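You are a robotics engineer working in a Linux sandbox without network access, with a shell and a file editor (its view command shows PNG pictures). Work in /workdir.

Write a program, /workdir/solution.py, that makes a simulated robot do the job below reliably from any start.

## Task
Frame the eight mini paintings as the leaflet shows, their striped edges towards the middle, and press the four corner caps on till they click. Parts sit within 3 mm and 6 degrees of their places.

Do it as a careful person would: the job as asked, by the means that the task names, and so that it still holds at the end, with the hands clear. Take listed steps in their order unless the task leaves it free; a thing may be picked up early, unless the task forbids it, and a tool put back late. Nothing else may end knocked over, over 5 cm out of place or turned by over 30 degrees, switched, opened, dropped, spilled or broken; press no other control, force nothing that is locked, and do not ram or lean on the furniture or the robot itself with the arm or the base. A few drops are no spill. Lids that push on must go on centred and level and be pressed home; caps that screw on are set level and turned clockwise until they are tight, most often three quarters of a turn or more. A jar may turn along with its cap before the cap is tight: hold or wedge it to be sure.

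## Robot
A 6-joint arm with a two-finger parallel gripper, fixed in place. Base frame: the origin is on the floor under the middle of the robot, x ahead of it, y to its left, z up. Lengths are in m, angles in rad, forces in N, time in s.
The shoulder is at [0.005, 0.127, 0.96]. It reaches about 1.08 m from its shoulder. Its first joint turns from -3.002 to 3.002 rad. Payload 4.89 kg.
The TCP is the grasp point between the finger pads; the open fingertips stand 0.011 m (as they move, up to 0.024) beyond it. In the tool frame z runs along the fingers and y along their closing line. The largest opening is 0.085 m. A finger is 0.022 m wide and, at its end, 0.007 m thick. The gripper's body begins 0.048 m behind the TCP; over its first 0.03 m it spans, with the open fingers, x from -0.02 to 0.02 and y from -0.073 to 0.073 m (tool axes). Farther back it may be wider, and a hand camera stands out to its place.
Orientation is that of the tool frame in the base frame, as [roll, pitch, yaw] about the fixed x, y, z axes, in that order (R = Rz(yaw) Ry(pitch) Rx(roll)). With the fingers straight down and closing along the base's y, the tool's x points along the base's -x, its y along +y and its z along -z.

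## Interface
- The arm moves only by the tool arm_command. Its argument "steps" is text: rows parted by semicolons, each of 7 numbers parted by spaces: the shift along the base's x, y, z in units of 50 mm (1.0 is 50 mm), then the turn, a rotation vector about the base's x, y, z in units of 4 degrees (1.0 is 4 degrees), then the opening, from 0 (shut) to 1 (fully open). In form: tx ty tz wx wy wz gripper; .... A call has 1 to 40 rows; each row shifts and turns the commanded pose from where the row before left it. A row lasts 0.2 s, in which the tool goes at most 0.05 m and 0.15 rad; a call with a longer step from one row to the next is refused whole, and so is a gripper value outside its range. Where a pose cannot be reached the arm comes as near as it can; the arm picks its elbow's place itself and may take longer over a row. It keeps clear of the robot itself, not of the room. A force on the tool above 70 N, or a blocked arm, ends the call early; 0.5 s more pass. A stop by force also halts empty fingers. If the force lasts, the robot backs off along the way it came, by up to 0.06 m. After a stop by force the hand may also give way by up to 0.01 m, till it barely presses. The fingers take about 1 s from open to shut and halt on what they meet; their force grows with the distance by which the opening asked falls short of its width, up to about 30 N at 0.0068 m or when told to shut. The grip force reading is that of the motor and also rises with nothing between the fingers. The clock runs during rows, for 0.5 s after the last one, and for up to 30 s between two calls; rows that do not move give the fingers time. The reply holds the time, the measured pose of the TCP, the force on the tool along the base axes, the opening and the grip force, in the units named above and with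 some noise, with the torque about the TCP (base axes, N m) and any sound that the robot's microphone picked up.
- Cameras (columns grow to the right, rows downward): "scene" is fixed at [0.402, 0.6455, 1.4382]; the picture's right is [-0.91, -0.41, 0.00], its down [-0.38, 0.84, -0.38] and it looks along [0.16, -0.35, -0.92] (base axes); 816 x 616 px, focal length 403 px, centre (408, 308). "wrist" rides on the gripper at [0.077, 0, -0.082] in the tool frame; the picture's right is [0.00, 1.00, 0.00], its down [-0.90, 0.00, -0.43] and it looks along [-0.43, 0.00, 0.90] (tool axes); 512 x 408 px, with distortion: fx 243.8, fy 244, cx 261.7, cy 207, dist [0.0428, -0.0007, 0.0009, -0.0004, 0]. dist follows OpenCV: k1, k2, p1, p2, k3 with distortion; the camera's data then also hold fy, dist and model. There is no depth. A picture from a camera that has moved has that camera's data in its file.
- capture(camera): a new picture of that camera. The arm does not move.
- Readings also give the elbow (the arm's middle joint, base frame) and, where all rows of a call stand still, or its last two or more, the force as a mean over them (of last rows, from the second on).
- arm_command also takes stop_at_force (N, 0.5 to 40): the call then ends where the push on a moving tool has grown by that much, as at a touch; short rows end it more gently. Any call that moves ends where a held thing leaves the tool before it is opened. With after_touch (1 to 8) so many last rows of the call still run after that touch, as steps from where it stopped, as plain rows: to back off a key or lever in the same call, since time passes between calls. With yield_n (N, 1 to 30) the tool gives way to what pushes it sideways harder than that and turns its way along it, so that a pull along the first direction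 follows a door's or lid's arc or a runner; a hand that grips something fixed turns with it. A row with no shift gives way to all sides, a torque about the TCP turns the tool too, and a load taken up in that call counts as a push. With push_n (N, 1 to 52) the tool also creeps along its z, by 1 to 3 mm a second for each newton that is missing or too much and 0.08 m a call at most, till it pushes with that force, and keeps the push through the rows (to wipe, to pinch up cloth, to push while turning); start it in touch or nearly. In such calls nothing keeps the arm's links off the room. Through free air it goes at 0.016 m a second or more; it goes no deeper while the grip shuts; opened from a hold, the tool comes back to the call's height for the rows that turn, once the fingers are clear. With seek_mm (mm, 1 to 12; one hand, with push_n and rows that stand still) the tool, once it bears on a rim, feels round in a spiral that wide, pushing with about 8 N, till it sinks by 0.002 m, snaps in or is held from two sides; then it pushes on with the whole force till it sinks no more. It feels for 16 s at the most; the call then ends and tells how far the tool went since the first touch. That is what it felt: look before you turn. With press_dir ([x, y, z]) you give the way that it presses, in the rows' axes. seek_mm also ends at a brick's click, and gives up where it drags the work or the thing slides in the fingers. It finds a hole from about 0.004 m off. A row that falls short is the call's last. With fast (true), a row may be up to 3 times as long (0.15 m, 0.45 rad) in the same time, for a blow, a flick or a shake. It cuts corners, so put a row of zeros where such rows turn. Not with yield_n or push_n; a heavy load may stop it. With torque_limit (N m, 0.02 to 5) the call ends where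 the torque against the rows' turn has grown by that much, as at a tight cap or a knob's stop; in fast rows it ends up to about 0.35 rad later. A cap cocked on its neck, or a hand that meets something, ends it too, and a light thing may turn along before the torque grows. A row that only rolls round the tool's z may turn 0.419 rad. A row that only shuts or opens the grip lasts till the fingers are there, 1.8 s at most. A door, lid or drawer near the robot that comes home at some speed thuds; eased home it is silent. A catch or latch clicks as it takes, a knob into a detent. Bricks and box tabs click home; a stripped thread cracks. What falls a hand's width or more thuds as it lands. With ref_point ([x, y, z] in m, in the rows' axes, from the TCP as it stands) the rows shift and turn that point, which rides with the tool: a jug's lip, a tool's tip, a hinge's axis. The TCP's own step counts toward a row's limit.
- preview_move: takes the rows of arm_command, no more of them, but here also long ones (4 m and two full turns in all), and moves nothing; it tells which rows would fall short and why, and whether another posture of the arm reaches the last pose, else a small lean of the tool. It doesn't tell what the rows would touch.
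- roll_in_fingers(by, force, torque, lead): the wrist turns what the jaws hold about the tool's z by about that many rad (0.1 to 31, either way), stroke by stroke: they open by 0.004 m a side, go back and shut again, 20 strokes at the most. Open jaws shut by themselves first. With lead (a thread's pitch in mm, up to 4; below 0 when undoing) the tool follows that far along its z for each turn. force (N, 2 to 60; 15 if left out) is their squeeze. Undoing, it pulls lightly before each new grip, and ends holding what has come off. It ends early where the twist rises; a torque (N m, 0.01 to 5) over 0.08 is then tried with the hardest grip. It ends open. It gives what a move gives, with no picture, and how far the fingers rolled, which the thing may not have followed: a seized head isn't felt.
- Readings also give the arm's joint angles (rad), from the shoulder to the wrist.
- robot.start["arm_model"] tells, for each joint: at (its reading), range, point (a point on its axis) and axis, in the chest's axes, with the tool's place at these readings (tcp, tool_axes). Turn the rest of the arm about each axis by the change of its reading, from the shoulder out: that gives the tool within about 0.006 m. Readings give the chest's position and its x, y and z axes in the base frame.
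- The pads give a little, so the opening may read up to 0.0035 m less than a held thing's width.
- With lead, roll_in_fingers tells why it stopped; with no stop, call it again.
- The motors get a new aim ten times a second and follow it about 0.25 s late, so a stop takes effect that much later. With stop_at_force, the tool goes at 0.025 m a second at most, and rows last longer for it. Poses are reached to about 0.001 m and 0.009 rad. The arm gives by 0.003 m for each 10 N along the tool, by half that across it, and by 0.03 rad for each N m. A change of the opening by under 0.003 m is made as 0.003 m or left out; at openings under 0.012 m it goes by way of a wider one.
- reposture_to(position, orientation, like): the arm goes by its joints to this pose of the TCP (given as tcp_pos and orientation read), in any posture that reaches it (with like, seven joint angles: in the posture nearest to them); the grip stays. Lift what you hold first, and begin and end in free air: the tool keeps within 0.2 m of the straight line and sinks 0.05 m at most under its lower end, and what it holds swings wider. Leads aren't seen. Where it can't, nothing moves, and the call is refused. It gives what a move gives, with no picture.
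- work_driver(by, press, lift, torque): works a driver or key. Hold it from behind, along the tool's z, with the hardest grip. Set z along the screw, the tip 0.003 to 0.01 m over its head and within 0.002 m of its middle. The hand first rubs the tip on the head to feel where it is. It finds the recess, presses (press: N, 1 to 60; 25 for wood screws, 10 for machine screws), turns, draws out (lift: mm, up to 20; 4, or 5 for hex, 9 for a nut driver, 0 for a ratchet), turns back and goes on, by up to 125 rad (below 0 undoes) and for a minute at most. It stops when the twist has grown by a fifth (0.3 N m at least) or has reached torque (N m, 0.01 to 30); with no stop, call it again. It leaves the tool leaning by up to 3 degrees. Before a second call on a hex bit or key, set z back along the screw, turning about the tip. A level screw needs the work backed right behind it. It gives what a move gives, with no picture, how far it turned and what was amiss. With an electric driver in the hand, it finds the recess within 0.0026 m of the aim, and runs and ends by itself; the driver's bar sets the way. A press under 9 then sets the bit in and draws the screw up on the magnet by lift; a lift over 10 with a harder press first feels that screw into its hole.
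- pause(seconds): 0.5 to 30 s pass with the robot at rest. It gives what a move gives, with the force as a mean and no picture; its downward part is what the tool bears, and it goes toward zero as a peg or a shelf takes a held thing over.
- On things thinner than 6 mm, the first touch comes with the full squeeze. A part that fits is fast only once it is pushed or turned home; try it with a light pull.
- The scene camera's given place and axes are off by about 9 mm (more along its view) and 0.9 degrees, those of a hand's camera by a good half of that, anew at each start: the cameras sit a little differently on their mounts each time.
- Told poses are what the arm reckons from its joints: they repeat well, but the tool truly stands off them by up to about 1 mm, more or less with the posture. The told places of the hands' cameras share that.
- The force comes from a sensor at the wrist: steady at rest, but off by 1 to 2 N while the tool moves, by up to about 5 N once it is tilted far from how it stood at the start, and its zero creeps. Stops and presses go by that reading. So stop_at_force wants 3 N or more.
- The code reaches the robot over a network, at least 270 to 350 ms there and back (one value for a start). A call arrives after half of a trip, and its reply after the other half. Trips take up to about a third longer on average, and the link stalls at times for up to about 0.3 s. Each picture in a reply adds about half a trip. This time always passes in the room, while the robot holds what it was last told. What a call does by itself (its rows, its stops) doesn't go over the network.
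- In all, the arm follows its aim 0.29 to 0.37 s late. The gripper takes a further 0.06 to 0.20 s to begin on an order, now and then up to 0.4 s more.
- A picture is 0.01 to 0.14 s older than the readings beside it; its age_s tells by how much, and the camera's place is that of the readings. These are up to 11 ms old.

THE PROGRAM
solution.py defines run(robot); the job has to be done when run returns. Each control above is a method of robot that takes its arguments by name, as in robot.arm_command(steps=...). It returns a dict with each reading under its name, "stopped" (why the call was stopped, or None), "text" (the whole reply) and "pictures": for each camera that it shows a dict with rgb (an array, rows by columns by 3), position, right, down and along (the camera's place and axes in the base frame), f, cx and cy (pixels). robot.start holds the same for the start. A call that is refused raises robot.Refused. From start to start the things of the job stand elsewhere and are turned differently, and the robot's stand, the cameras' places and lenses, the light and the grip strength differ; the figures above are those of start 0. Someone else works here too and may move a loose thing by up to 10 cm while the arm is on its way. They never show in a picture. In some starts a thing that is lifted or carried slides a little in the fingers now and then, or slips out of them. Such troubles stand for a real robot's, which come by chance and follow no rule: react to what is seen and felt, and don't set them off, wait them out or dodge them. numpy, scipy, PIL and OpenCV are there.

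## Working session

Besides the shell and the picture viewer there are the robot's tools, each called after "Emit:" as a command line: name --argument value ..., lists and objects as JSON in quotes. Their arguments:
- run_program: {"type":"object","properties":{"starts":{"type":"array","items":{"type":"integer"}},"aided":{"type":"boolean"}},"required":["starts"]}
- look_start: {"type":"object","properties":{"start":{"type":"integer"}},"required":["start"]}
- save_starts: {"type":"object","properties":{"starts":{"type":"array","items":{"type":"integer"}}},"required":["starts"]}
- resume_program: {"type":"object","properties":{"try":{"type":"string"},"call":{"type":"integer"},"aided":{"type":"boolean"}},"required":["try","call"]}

Start 0 reads:
time: 0.0
tcp_pos: [0.3428, 0.2696, 1.0246]
orientation: [3.141, 0.0, -3.14]
contact_force: [0.0, 0.0, 0.0]
torque: [0.0, 0.0, 0.0]
gripper_width: 0.0851
grip_force: 0.1
joint angles: [0.41, -0.265, 0.0, 2.103, 1.838, 1.571, 0.408]
elbow: [-0.0451, -0.038, 1.3701]
chest position: [-0.0001, 0.0, 0.96]
chest axes: [[1.0, 0.0004, 0.0], [-0.0004, 1.0, 0.0], [0.0, 0.0, 1.0]]
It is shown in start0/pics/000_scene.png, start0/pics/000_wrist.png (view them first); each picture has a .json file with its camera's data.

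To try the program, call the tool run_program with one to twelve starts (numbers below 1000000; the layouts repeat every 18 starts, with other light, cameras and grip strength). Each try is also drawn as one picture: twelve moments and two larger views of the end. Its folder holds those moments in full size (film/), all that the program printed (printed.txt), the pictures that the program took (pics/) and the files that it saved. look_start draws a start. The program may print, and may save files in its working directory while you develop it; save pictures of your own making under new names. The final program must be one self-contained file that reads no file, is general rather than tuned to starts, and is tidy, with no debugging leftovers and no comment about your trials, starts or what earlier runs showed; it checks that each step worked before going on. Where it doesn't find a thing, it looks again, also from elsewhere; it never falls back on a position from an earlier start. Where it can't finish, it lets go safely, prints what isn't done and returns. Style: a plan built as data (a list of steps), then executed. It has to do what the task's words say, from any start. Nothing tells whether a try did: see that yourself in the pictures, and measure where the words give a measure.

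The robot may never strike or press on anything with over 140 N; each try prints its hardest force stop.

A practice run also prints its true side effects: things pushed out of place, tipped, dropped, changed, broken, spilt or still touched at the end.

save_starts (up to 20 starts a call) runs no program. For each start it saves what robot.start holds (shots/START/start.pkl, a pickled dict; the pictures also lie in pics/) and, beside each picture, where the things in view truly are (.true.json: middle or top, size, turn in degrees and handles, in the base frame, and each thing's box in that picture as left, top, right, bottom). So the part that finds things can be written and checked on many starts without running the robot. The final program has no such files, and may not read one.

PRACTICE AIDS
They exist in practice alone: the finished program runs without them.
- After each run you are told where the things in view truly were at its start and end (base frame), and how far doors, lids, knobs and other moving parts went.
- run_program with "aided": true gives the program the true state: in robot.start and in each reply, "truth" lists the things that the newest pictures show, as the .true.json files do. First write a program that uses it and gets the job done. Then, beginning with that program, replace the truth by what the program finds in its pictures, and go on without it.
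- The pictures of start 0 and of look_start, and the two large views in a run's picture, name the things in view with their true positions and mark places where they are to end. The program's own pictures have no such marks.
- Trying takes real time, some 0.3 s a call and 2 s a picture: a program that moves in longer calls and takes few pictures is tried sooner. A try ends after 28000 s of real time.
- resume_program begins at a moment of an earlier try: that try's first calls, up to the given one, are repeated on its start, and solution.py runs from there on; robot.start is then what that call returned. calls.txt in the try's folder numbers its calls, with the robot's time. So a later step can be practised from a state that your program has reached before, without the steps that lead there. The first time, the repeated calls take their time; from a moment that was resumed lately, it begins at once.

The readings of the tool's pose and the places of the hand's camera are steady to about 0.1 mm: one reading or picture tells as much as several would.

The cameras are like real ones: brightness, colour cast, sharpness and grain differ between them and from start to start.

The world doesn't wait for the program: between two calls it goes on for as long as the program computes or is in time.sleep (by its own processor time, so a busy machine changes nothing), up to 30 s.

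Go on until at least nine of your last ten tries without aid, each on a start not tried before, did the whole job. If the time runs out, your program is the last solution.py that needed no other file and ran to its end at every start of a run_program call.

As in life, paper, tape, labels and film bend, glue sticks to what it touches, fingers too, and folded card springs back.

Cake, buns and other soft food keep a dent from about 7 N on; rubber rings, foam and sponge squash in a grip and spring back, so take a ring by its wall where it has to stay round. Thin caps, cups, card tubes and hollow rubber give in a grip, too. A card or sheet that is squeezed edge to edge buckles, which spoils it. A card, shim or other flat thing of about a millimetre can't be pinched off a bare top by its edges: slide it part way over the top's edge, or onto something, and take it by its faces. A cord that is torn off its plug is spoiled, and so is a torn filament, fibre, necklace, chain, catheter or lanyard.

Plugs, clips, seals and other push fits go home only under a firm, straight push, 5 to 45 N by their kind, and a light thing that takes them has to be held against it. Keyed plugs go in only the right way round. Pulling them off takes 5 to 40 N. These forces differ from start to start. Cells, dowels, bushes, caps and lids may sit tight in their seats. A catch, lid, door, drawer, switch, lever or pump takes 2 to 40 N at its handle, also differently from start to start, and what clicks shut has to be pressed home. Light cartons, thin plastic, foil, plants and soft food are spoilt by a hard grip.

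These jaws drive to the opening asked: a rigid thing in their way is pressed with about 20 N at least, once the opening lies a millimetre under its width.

```bash
cd /workdir; ls -laR . | head -50; cat start0/pics/*.json; nproc; python3 -c "import cv2, scipy, numpy; print(cv2.__version__, scipy.__version__, numpy.__version__)"
```

```text
.:
total 16
drwxr-xr-x  4 agent agent 4096 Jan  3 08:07 .
drwxr-xr-x 22 root  root  4096 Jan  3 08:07 ..
drwxr-xr-x  2 agent agent 4096 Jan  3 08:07 pics
drwxr-xr-x  3 agent agent 4096 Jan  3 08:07 start0

./pics:
total 8
drwxr-xr-x 2 agent agent 4096 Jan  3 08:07 .
drwxr-xr-x 4 agent agent 4096 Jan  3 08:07 ..

./start0:
total 12
drwxr-xr-x 3 agent agent 4096 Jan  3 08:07 .
drwxr-xr-x 4 agent agent 4096 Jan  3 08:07 ..
drwxr-xr-x 2 agent agent 4096 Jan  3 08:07 pics

./start0/pics:
total 1104
drwxr-xr-x 2 agent agent   4096 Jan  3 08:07 .
drwxr-xr-x 3 agent agent   4096 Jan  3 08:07 ..
-rw-r--r-- 1 agent agent    197 Jan  1  1970 000_scene.json
-rw-r--r-- 1 agent agent 804358 Jan  1  1970 000_scene.png
-rw-r--r-- 1 agent agent    273 Jan  1  1970 000_wrist.json
-rw-r--r-- 1 agent agent 306070 Jan  1  1970 000_wrist.png
{"position": [0.402, 0.6455, 1.4382], "right": [-0.9137, -0.4063, 0.0], "down": [-0.3755, 0.8443, -0.3824], "along": [0.1554, -0.3494, -0.924], "f": 402.7, "cx": 408.0, "cy": 308.0, "age_s": 0.089}{"position": [0.2655, 0.2693, 1.1064], "right": [-0.0011, 1.0, 0.0001], "down": [0.9024, 0.001, 0.4308], "along": [0.4308, 0.0005, -0.9024], "f": 243.8, "cx": 261.7, "cy": 207.0, "fy": 244.0, "dist": [0.0428, -0.0007, 0.0009, -0.0004, 0], "model": "radial", "age_s": 0.079}2
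4.12.0 1.16.1 2.3.5
```

View /workdir/start0/pics/000_scene.png

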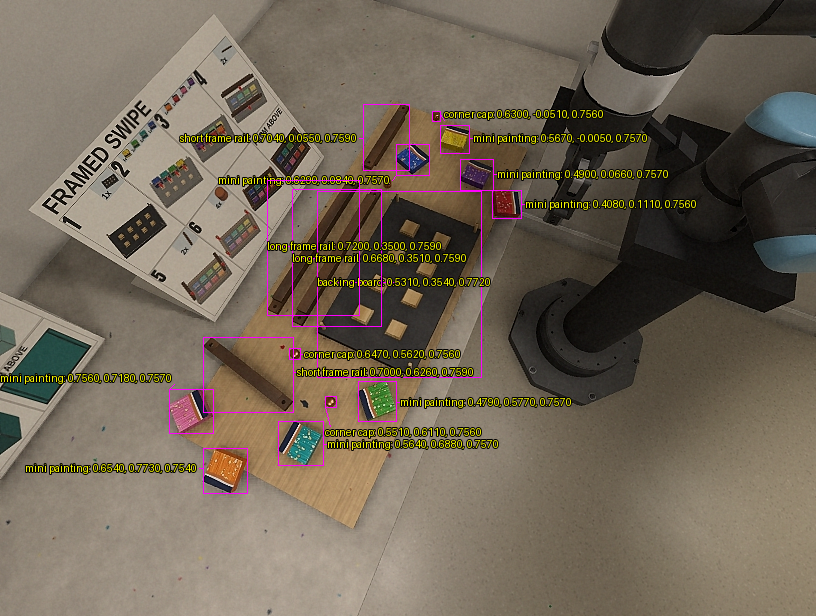

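View /workdir/start0/pics/000_wrist.png

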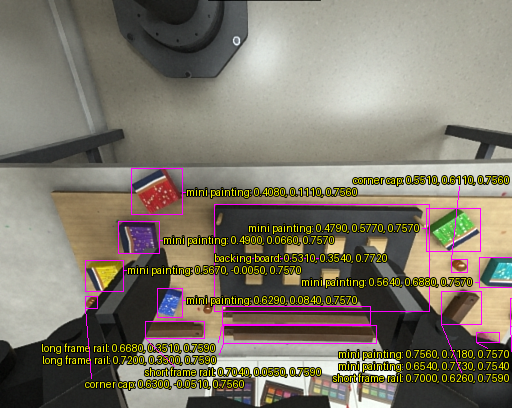

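Emit:
save_starts --starts '[0,1,2,3,4,5,6,7,8,9,10,11,12,13,14,15,16,17]'

```text
shots/0: start.pkl, pics/000_scene.true.json, pics/000_wrist.true.json
shots/1: start.pkl, pics/000_scene.true.json, pics/000_wrist.true.json
shots/2: start.pkl, pics/000_scene.true.json, pics/000_wrist.true.json
shots/3: start.pkl, pics/000_scene.true.json, pics/000_wrist.true.json
shots/4: start.pkl, pics/000_scene.true.json, pics/000_wrist.true.json
shots/5: start.pkl, pics/000_scene.true.json, pics/000_wrist.true.json
shots/6: start.pkl, pics/000_scene.true.json, pics/000_wrist.true.json
shots/7: start.pkl, pics/000_scene.true.json, pics/000_wrist.true.json
shots/8: start.pkl, pics/000_scene.true.json, pics/000_wrist.true.json
shots/9: start.pkl, pics/000_scene.true.json, pics/000_wrist.true.json
shots/10: start.pkl, pics/000_scene.true.json, pics/000_wrist.true.json
shots/11: start.pkl, pics/000_scene.true.json, pics/000_wrist.true.json
shots/12: start.pkl, pics/000_scene.true.json, pics/000_wrist.true.json
shots/13: start.pkl, pics/000_scene.true.json, pics/000_wrist.true.json
shots/14: start.pkl, pics/000_scene.true.json, pics/000_wrist.true.json
shots/15: start.pkl, pics/000_scene.true.json, pics/000_wrist.true.json
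shots/16: start.pkl, pics/000_scene.true.json, pics/000_wrist.true.json
shots/17: start.pkl, pics/000_scene.true.json, pics/000_wrist.true.json
```

Emit:
look_start --start 1

```text
time: 0.0
tcp_pos: [0.2323, 0.3726, 1.004]
orientation: [-3.141, -0.002, -3.138]
contact_force: [0.0, 0.0, 0.0]
torque: [0.0, 0.0, 0.0]
gripper_width: 0.0853
grip_force: 0.0
joint angles: [0.805, -0.192, 0.0, 2.105, 1.911, 1.569, 0.801]
elbow: [-0.0009, -0.0539, 1.377]
chest position: [-0.0001, -0.0001, 0.9599]
chest axes: [[1.0, 0.0, 0.0], [0.0, 1.0, 0.0], [0.0, 0.0, 1.0]]
pictures: runs/002_start1/pics/000_scene.png, runs/002_start1/pics/000_wrist.png
```

```bash
cd /workdir; ls shots/0 shots/0/pics; cat shots/0/pics/000_scene.true.json; echo; python3 -c "
import pickle
d=pickle.load(open('shots/0/start.pkl','rb'))
for k,v in d.items():
    if k!='pictures': print(k,v)
for k,v in d['pictures'].items():
    print(k,{a:(b if a!='rgb' else b.shape) for a,b in v.items()})
"
```

```text
shots/0:
pics
start.pkl

shots/0/pics:
000_scene.json
000_scene.png
000_scene.true.json
000_wrist.json
000_wrist.png
000_wrist.true.json
{"time_s": 0.0, "things": [{"name": "backing board", "centre": [0.531, 0.354, 0.772], "size": [0.32, 0.188, 0.046], "yaw": -91.0, "tilt": 0, "foot_top_z": [0.749, 0.795], "box": [317, 191, 481, 377]}, {"name": "mini painting", "centre": [0.629, 0.084, 0.757], "size": [0.051, 0.051, 0.016], "yaw": -23.0, "tilt": 0, "foot_top_z": [0.749, 0.765], "box": [396, 144, 429, 175]}, {"name": "mini painting", "centre": [0.564, 0.688, 0.757], "size": [0.051, 0.051, 0.016], "yaw": 89.0, "tilt": 0, "foot_top_z": [0.749, 0.765], "box": [278, 421, 323, 465]}, {"name": "mini painting", "centre": [0.479, 0.577, 0.757], "size": [0.051, 0.051, 0.016], "yaw": 134.0, "tilt": 0, "foot_top_z": [0.749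, 0.765], "box": [358, 381, 396, 421]}, {"name": "mini painting", "centre": [0.567, -0.005, 0.757], "size": [0.051, 0.051, 0.016], "yaw": 4.0, "tilt": 0, "foot_top_z": [0.749, 0.765], "box": [440, 125, 469, 153]}, {"name": "mini painting", "centre": [0.49, 0.066, 0.757], "size": [0.051, 0.051, 0.016], "yaw": 177.0, "tilt": 0, "foot_top_z": [0.749, 0.765], "box": [460, 159, 493, 190]}, {"name": "mini painting", "centre": [0.756, 0.718, 0.757], "size": [0.051, 0.051, 0.016], "yaw": 146.0, "tilt": 0, "foot_top_z": [0.749, 0.765], "box": [169, 389, 213, 433]}, {"name": "mini painting", "centre": [0.408, 0.111, 0.756], "size": [0.051, 0.051, 0.016], "yaw": 116.0, "tilt": 13, "foot_top_z": [0.74, 0.771], "box": [492, 190, 521, 218]}, {"name": "mini painting", "centre": [0.654, 0.773, 0.754], "size": [0.051, 0.051, 0.016], "yaw": 4.0, "tilt": 14, "foot_top_z": [0.74, 0.769], "box": [203, 448, 247, 493]}, {"name": "long frame rail", "centre": [0.668, 0.351, 0.759], "size": [0.32, 0.02, 0.02], "yaw": -91.0, "tilt": 0, "foot_top_z": [0.749, 0.769], "box": [292, 189, 381, 326]}, {"name": "short frame rail", "centre": [0.7, 0.626, 0.759], "size": [0.188, 0.02, 0.02], "yaw": 168.0, "tilt": 0, "foot_top_z": [0.749, 0.769], "box": [203, 337, 293, 412]}, {"name": "long frame rail", "centre": [0.72, 0.35, 0.759], "size": [0.32, 0.02, 0.02], "yaw": -91.0, "tilt": 0, "foot_top_z": [0.749, 0.769], "box": [267, 180, 359, 315]}, {"name": "short frame rail", "centre": [0.704, 0.055, 0.759], "size": [0.188, 0.02, 0.02], "yaw": -91.0, "tilt": 0, "foot_top_z": [0.749, 0.769], "box": [363, 104, 409, 170]}, {"name": "corner cap", "centre": [0.647, 0.562, 0.756], "size": [0.017, 0.017, 0.015], "yaw": -51.0, "tilt": 0, "foot_top_z": [0.749, 0.764], "box": [289, 348, 300, 359]}, {"name": "corner cap",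 "centre": [0.551, 0.611, 0.756], "size": [0.017, 0.017, 0.015], "yaw": 141.0, "tilt": 0, "foot_top_z": [0.749, 0.764], "box": [325, 396, 336, 407]}, {"name": "corner cap", "centre": [0.63, -0.051, 0.756], "size": [0.017, 0.017, 0.015], "yaw": 137.0, "tilt": 0, "foot_top_z": [0.749, 0.764], "box": [432, 111, 440, 121]}]}
stopped None
text time: 0.0
tcp_pos: [0.3428, 0.2696, 1.0246]
orientation: [3.141, 0.0, -3.14]
contact_force: [0.0, 0.0, 0.0]
torque: [0.0, 0.0, 0.0]
gripper_width: 0.0851
grip_force: 0.1
joint angles: [0.41, -0.265, 0.0, 2.103, 1.838, 1.571, 0.408]
elbow: [-0.0451, -0.038, 1.3701]
chest position: [-0.0001, 0.0, 0.96]
chest axes: [[1.0, 0.0004, 0.0], [-0.0004, 1.0, 0.0], [0.0, 0.0, 1.0]]
time 0.0
tcp_pos [0.3428, 0.2696, 1.0246]
orientation [3.141, 0.0, -3.14]
contact_force [0.0, 0.0, 0.0]
torque [0.0, 0.0, 0.0]
gripper_width 0.0851
grip_force 0.1
joint angles [0.41, -0.265, 0.0, 2.103, 1.838, 1.571, 0.408]
elbow [-0.0451, -0.038, 1.3701]
chest position [-0.0001, 0.0, 0.96]
chest axes [[1.0, 0.0004, 0.0], [-0.0004, 1.0, 0.0], [0.0, 0.0, 1.0]]
arm_model {'at': [0.4105, -0.26494, 0.0, 2.10277, 1.83731, 1.5701, 0.40928], 'range': [[-2.96706, 2.96706], [-1.65806, 1.95477], [0.0, 0.0], [0.03491, 2.86234], [-1.15192, 4.76475], [-2.96706, 2.96706], [-3.05433, 3.05433]], 'point': [[0.06, 0.0, 0.0], [0.0049, 0.1265, 0.0], [0.0049, 0.1265, 0.0], [-0.0449, -0.038, 0.4102], [0.3018, 0.1129, 0.3067], [0.2512, 0.2293, 0.3067], [0.3428, 0.2693, 0.2067]], 'axis': [[0.0, 0.0, 1.0], [-0.399, 0.9169, 0.0], [0.0, 0.0, 0.0], [-0.399, 0.9169, 0.0], [0.399, -0.9169, 0.0], [-0.9169, -0.399, 0.0006], [-0.0008, 0.0004, -1.0]], 'slides': [False, False, False, False, False, False, False], 'tcp': [0.3427, 0.2693, 0.0646], 'tool_axes': [[-1.0, -0.0012, 0.0008], [-0.0012, 1.0, 0.0004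], [-0.0008, 0.0004, -1.0]]}
scene {'position': array([0.402 , 0.6455, 1.4382]), 'right': array([-0.9137, -0.4063,  0.    ]), 'down': array([-0.3755,  0.8443, -0.3824]), 'along': array([ 0.1554, -0.3494, -0.924 ]), 'f': 402.7, 'cx': 408.0, 'cy': 308.0, 'age_s': 0.089, 'rgb': (616, 816, 3)}
wrist {'position': array([0.2655, 0.2693, 1.1064]), 'right': array([-1.1e-03,  1.0e+00,  1.0e-04]), 'down': array([0.9024, 0.001 , 0.4308]), 'along': array([ 4.308e-01,  5.000e-04, -9.024e-01]), 'f': 243.8, 'cx': 261.7, 'cy': 207.0, 'fy': 244.0, 'dist': array([ 0.0428, -0.0007,  0.0009, -0.0004,  0.    ]), 'model': 'radial', 'age_s': 0.079, 'rgb': (408, 512, 3)}
```

View /workdir/shots/0/pics/000_scene.png

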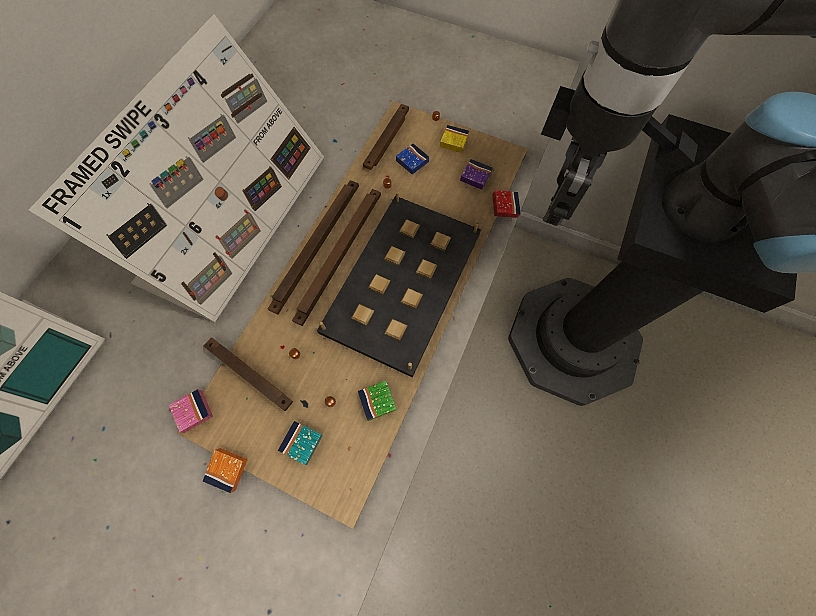

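View /workdir/runs/002_start1/pics/000_scene.png

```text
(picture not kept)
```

```bash
cd /workdir; mkdir -p tmp; python3 -c "
import cv2,numpy as np
for k in range(5):
    ims=[cv2.imread(f'shots/{i}/pics/000_scene.png') if i<18 else np.zeros((616,816,3),np.uint8) for i in range(4*k,4*k+4)]
    print([i.shape for i in ims])
    ims=[cv2.resize(i,(816,616)) for i in ims]
    cv2.imwrite(f'tmp/m{k}.png',np.vstack([np.hstack(ims[:2]),np.hstack(ims[2:])]))
"
python3 -c "
import json,pickle
for i in range(18):
    d=pickle.load(open(f'/workdir/shots/{i}/start.pkl','rb'))
    s=d['pictures']['scene']; w=d['pictures']['wrist']
    print(i,d['tcp_pos'],d['orientation'],d['chest position'],s['position'],s['f'],s.get('dist'),w['f'],w['cx'],w['cy'],w['position'],w['along'],w['rgb'].shape, d['joint angles'])
    th={}
    for c in ['scene','wrist']:
        for t in json.load(open(f'/workdir/shots/{i}/pics/000_{c}.true.json'))['things']:
            th[(t['name'],tuple(t['centre']))]=t
    for k in sorted(th): t=th[k]; print('   ',t['name'],t['centre'],t['size'],t['yaw'],t['tilt'],t['foot_top_z'], [a for a in t if a not in ('name','centre','size','yaw','tilt','foot_top_z','box')])
" > tmp/all.txt; grep -v "^   " tmp/all.txt; grep backing tmp/all.txt; grep "^   " tmp/all.txt | sed 's/\[.*//' | sort | uniq -c
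```

```text
[(616, 816, 3), (616, 816, 3), (616, 816, 3), (616, 816, 3)]
[(616, 816, 3), (616, 816, 3), (616, 816, 3), (616, 816, 3)]
[(616, 816, 3), (616, 816, 3), (616, 816, 3), (616, 816, 3)]
[(616, 816, 3), (616, 816, 3), (616, 816, 3), (616, 816, 3)]
[(616, 816, 3), (616, 816, 3), (616, 816, 3), (616, 816, 3)]
0 [0.3428, 0.2696, 1.0246] [3.141, 0.0, -3.14] [-0.0001, 0.0, 0.96] [0.402  0.6455 1.4382] 402.7 None 243.8 261.7 207.0 [0.2655 0.2693 1.1064] [ 4.308e-01  5.000e-04 -9.024e-01] (408, 512, 3) [0.41, -0.265, 0.0, 2.103, 1.838, 1.571, 0.408]
1 [0.2323, 0.3726, 1.004] [-3.141, -0.002, -3.138] [-0.0001, -0.0001, 0.9599] [0.4005 0.6426 1.2797] 379.4 None 243.8 261.7 207.0 [0.1557 0.3723 1.0857] [ 0.4291  0.0023 -0.9033] (408, 512, 3) [0.805, -0.192, 0.0, 2.105, 1.911, 1.569, 0.801]
2 [0.3501, 0.5181, 1.0698] [3.142, 0.0, -3.141] [0.0001, -0.0, 0.9601] [0.3983 0.6428 1.4395] 321.8 None 243.8 261.7 207.0 [0.2733 0.5182 1.1515] [ 0.4318 -0.0015 -0.902 ] (408, 512, 3) [0.833, 0.218, 0.0, 1.515, 1.733, 1.571, 0.833]
3 [0.3468, 0.3296, 1.0835] [-3.142, 0.0, -3.14] [0.0001, 0.0001, 0.96] [0.4024 0.6458 1.4382] 409.8 None 243.8 261.7 207.0 [0.2698 0.3294 1.1655] [ 4.292e-01  5.000e-04 -9.032e-01] (408, 512, 3) [0.543, -0.171, 0.0, 1.878, 1.707, 1.571, 0.541]
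4 [0.3016, 0.4818, 1.0198] [3.141, 0.0, -3.141] [-0.0, 0.0001, 0.9601] [0.4004 0.6442 1.2786] 345.8 None 243.8 261.7 207.0 [0.2246 0.4817 1.1014] [ 0.4303 -0.0028 -0.9027] (408, 512, 3) [0.855, 0.115, 0.0, 1.766, 1.881, 1.571, 0.855]
5 [0.5421, 0.1412, 1.0016] [3.14, 0.0, 3.142] [0.0001, 0.0001, 0.9599] [0.2259 0.6458 1.4395] 348.9 None 243.8 261.7 207.0 [0.4653 0.1409 1.0834] [ 0.4301  0.0022 -0.9027] (408, 512, 3) [0.014, 0.044, 0.0, 1.895, 1.937, 1.569, 0.014]
6 [0.2136, 0.5527, 0.9984] [-3.141, 0.0, 3.138] [0.0, 0.0, 0.9601] [0.4011 0.6463 1.4378] 381.1 None 243.8 261.7 207.0 [0.1369 0.5529 1.08  ] [ 0.4302 -0.0012 -0.9028] (408, 512, 3) [1.065, 0.213, 0.0, 1.709, 1.922, 1.573, 1.068]
7 [0.5359, 0.3243, 1.0002] [-3.141, 0.003, -3.141] [-0.0, -0.0, 0.9601] [0.2279 0.6469 1.2804] 306.2 None 243.8 261.7 207.0 [0.4589 0.3244 1.0816] [ 4.335e-01 -8.000e-04 -9.012e-01] (408, 512, 3) [0.365, 0.216, 0.0, 1.702, 1.92, 1.573, 0.365]
8 [0.2983, 0.4632, 1.0484] [3.142, 0.0, 3.141] [-0.0, 0.0001, 0.9598] [0.4027 0.6459 1.2782] 294.8 None 243.8 261.7 207.0 [0.2215 0.4633 1.13  ] [ 0.4309  0.0019 -0.9024] (408, 512, 3) [0.836, 0.054, 0.0, 1.759, 1.813, 1.571, 0.836]
9 [0.6197, 0.1562, 1.0686] [3.141, 0.0, 3.142] [-0.0001, -0.0001, 0.96] [0.2273 0.4954 1.4405] 379.9 None 243.8 261.7 207.0 [0.5428 0.1559 1.1504] [ 4.301e-01 -7.000e-04 -9.028e-01] (408, 512, 3) [0.04, 0.187, 0.0, 1.555, 1.742, 1.571, 0.038]
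10 [0.5303, 0.2782, 1.0353] [3.141, 0.002, 3.142] [-0.0001, -0.0, 0.9601] [0.0556 0.4965 1.4391] 352.0 None 243.8 261.7 207.0 [0.4534 0.2778 1.117 ] [ 4.298e-01  6.000e-04 -9.029e-01] (408, 512, 3) [0.286, 0.122, 0.0, 1.719, 1.841, 1.571, 0.286]
11 [0.5212, 0.2056, 1.0834] [3.141, 0.0, 3.14] [0.0, -0.0001, 0.9599] [0.0593 0.645  1.4428] 327.5 None 243.8 261.7 207.0 [0.4445 0.2055 1.1652] [ 0.4305 -0.0018 -0.9026] (408, 512, 3) [0.152, -0.002, 0.0, 1.724, 1.723, 1.571, 0.152]
12 [0.5212, 0.206, 1.0389] [3.142, 0.0, -3.141] [0.0, -0.0001, 0.9601] [0.4084 0.6462 1.2811] 319.1 None 243.8 261.7 207.0 [0.4445 0.206  1.1206] [ 4.314e-01  6.000e-04 -9.021e-01] (408, 512, 3) [0.152, 0.021, 0.0, 1.819, 1.84, 1.571, 0.152]
13 [0.2968, 0.3529, 1.0428] [-3.141, 0.0, -3.141] [0.0001, -0.0002, 0.9601] [0.4045 0.6439 1.2798] 295.3 None 243.8 261.7 207.0 [0.2199 0.3524 1.1242] [ 4.304e-01  5.000e-04 -9.026e-01] (408, 512, 3) [0.658, -0.183, 0.0, 1.995, 1.81, 1.571, 0.658]
14 [0.3607, 0.3001, 1.0086] [3.142, 0.0, -3.141] [-0.0001, -0.0001, 0.9601] [0.4004 0.6452 1.4381] 312.7 None 243.8 261.7 207.0 [0.2838 0.3    1.0903] [ 4.310e-01 -2.000e-04 -9.023e-01] (408, 512, 3) [0.464, -0.159, 0.0, 2.065, 1.906, 1.571, 0.463]
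15 [0.2602, 0.5849, 1.0611] [-3.141, 0.002, -3.14] [-0.0, -0.0, 0.96] [0.4013 0.4965 1.4378] 273.5 None 243.8 261.7 207.0 [0.1835 0.5847 1.1427] [ 4.306e-01  7.000e-04 -9.025e-01] (408, 512, 3) [1.023, 0.279, 0.0, 1.461, 1.74, 1.571, 1.021]
16 [0.3867, 0.4459, 1.0727] [-3.14, -0.002, -3.138] [-0.0001, 0.0001, 0.96] [0.0594 0.4952 1.2828] 343.0 None 243.8 261.7 207.0 [0.3101 0.4459 1.1548] [ 4.279e-01  3.000e-04 -9.039e-01] (408, 512, 3) [0.693, 0.119, 0.0, 1.623, 1.74, 1.571, 0.691]
17 [0.4289, 0.4262, 1.0231] [3.14, 0.0, 3.141] [0.0001, -0.0, 0.96] [0.0641 0.6427 1.2772] 387.1 None 243.8 261.7 207.0 [0.3519 0.4261 1.1046] [ 0.4287  0.002  -0.9034] (408, 512, 3) [0.618, 0.171, 0.0, 1.695, 1.866, 1.571, 0.618]
    backing board [0.531, 0.354, 0.772] [0.32, 0.188, 0.046] -91.0 0 [0.749, 0.795] []
    backing board [0.63, 0.165, 0.772] [0.32, 0.188, 0.046] -90.0 0 [0.749, 0.795] []
    backing board [0.522, 0.197, 0.772] [0.32, 0.188, 0.046] 91.0 0 [0.749, 0.795] []
    backing board [0.53, 0.315, 0.772] [0.32, 0.188, 0.046] -90.0 0 [0.749, 0.795] []
    backing board [0.582, 0.208, 0.772] [0.32, 0.188, 0.046] -89.0 0 [0.749, 0.795] []
    backing board [0.48, 0.165, 0.772] [0.32, 0.188, 0.046] -90.0 0 [0.749, 0.795] []
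    backing board [0.464, 0.348, 0.772] [0.32, 0.188, 0.046] -80.0 0 [0.749, 0.795] []
    backing board [0.515, 0.264, 0.772] [0.32, 0.188, 0.046] -89.0 0 [0.749, 0.795] []
    backing board [0.582, 0.306, 0.772] [0.32, 0.188, 0.046] -90.0 0 [0.749, 0.795] []
    backing board [0.687, 0.321, 0.772] [0.32, 0.188, 0.046] -90.0 0 [0.749, 0.795] []
    backing board [0.492, 0.191, 0.772] [0.32, 0.188, 0.046] 91.0 0 [0.749, 0.795] []
    backing board [0.597, 0.341, 0.772] [0.32, 0.188, 0.046] 93.0 0 [0.749, 0.795] []
    backing board [0.633, 0.178, 0.772] [0.32, 0.188, 0.046] -91.0 0 [0.749, 0.795] []
    backing board [0.53, 0.265, 0.772] [0.32, 0.188, 0.046] -90.0 0 [0.749, 0.795] []
    backing board [0.53, 0.315, 0.772] [0.32, 0.188, 0.046] -90.0 0 [0.749, 0.795] []
    backing board [0.509, 0.208, 0.772] [0.32, 0.188, 0.046] 96.0 0 [0.749, 0.795] []
    backing board [0.58, 0.265, 0.772] [0.32, 0.188, 0.046] -90.0 0 [0.749, 0.795] []
    backing board [0.535, 0.269, 0.772] [0.32, 0.188, 0.046] -89.0 0 [0.749, 0.795] []
     18     backing board 
     54     corner cap 
     36     long frame rail 
    144     mini painting 
     36     short frame rail 
```

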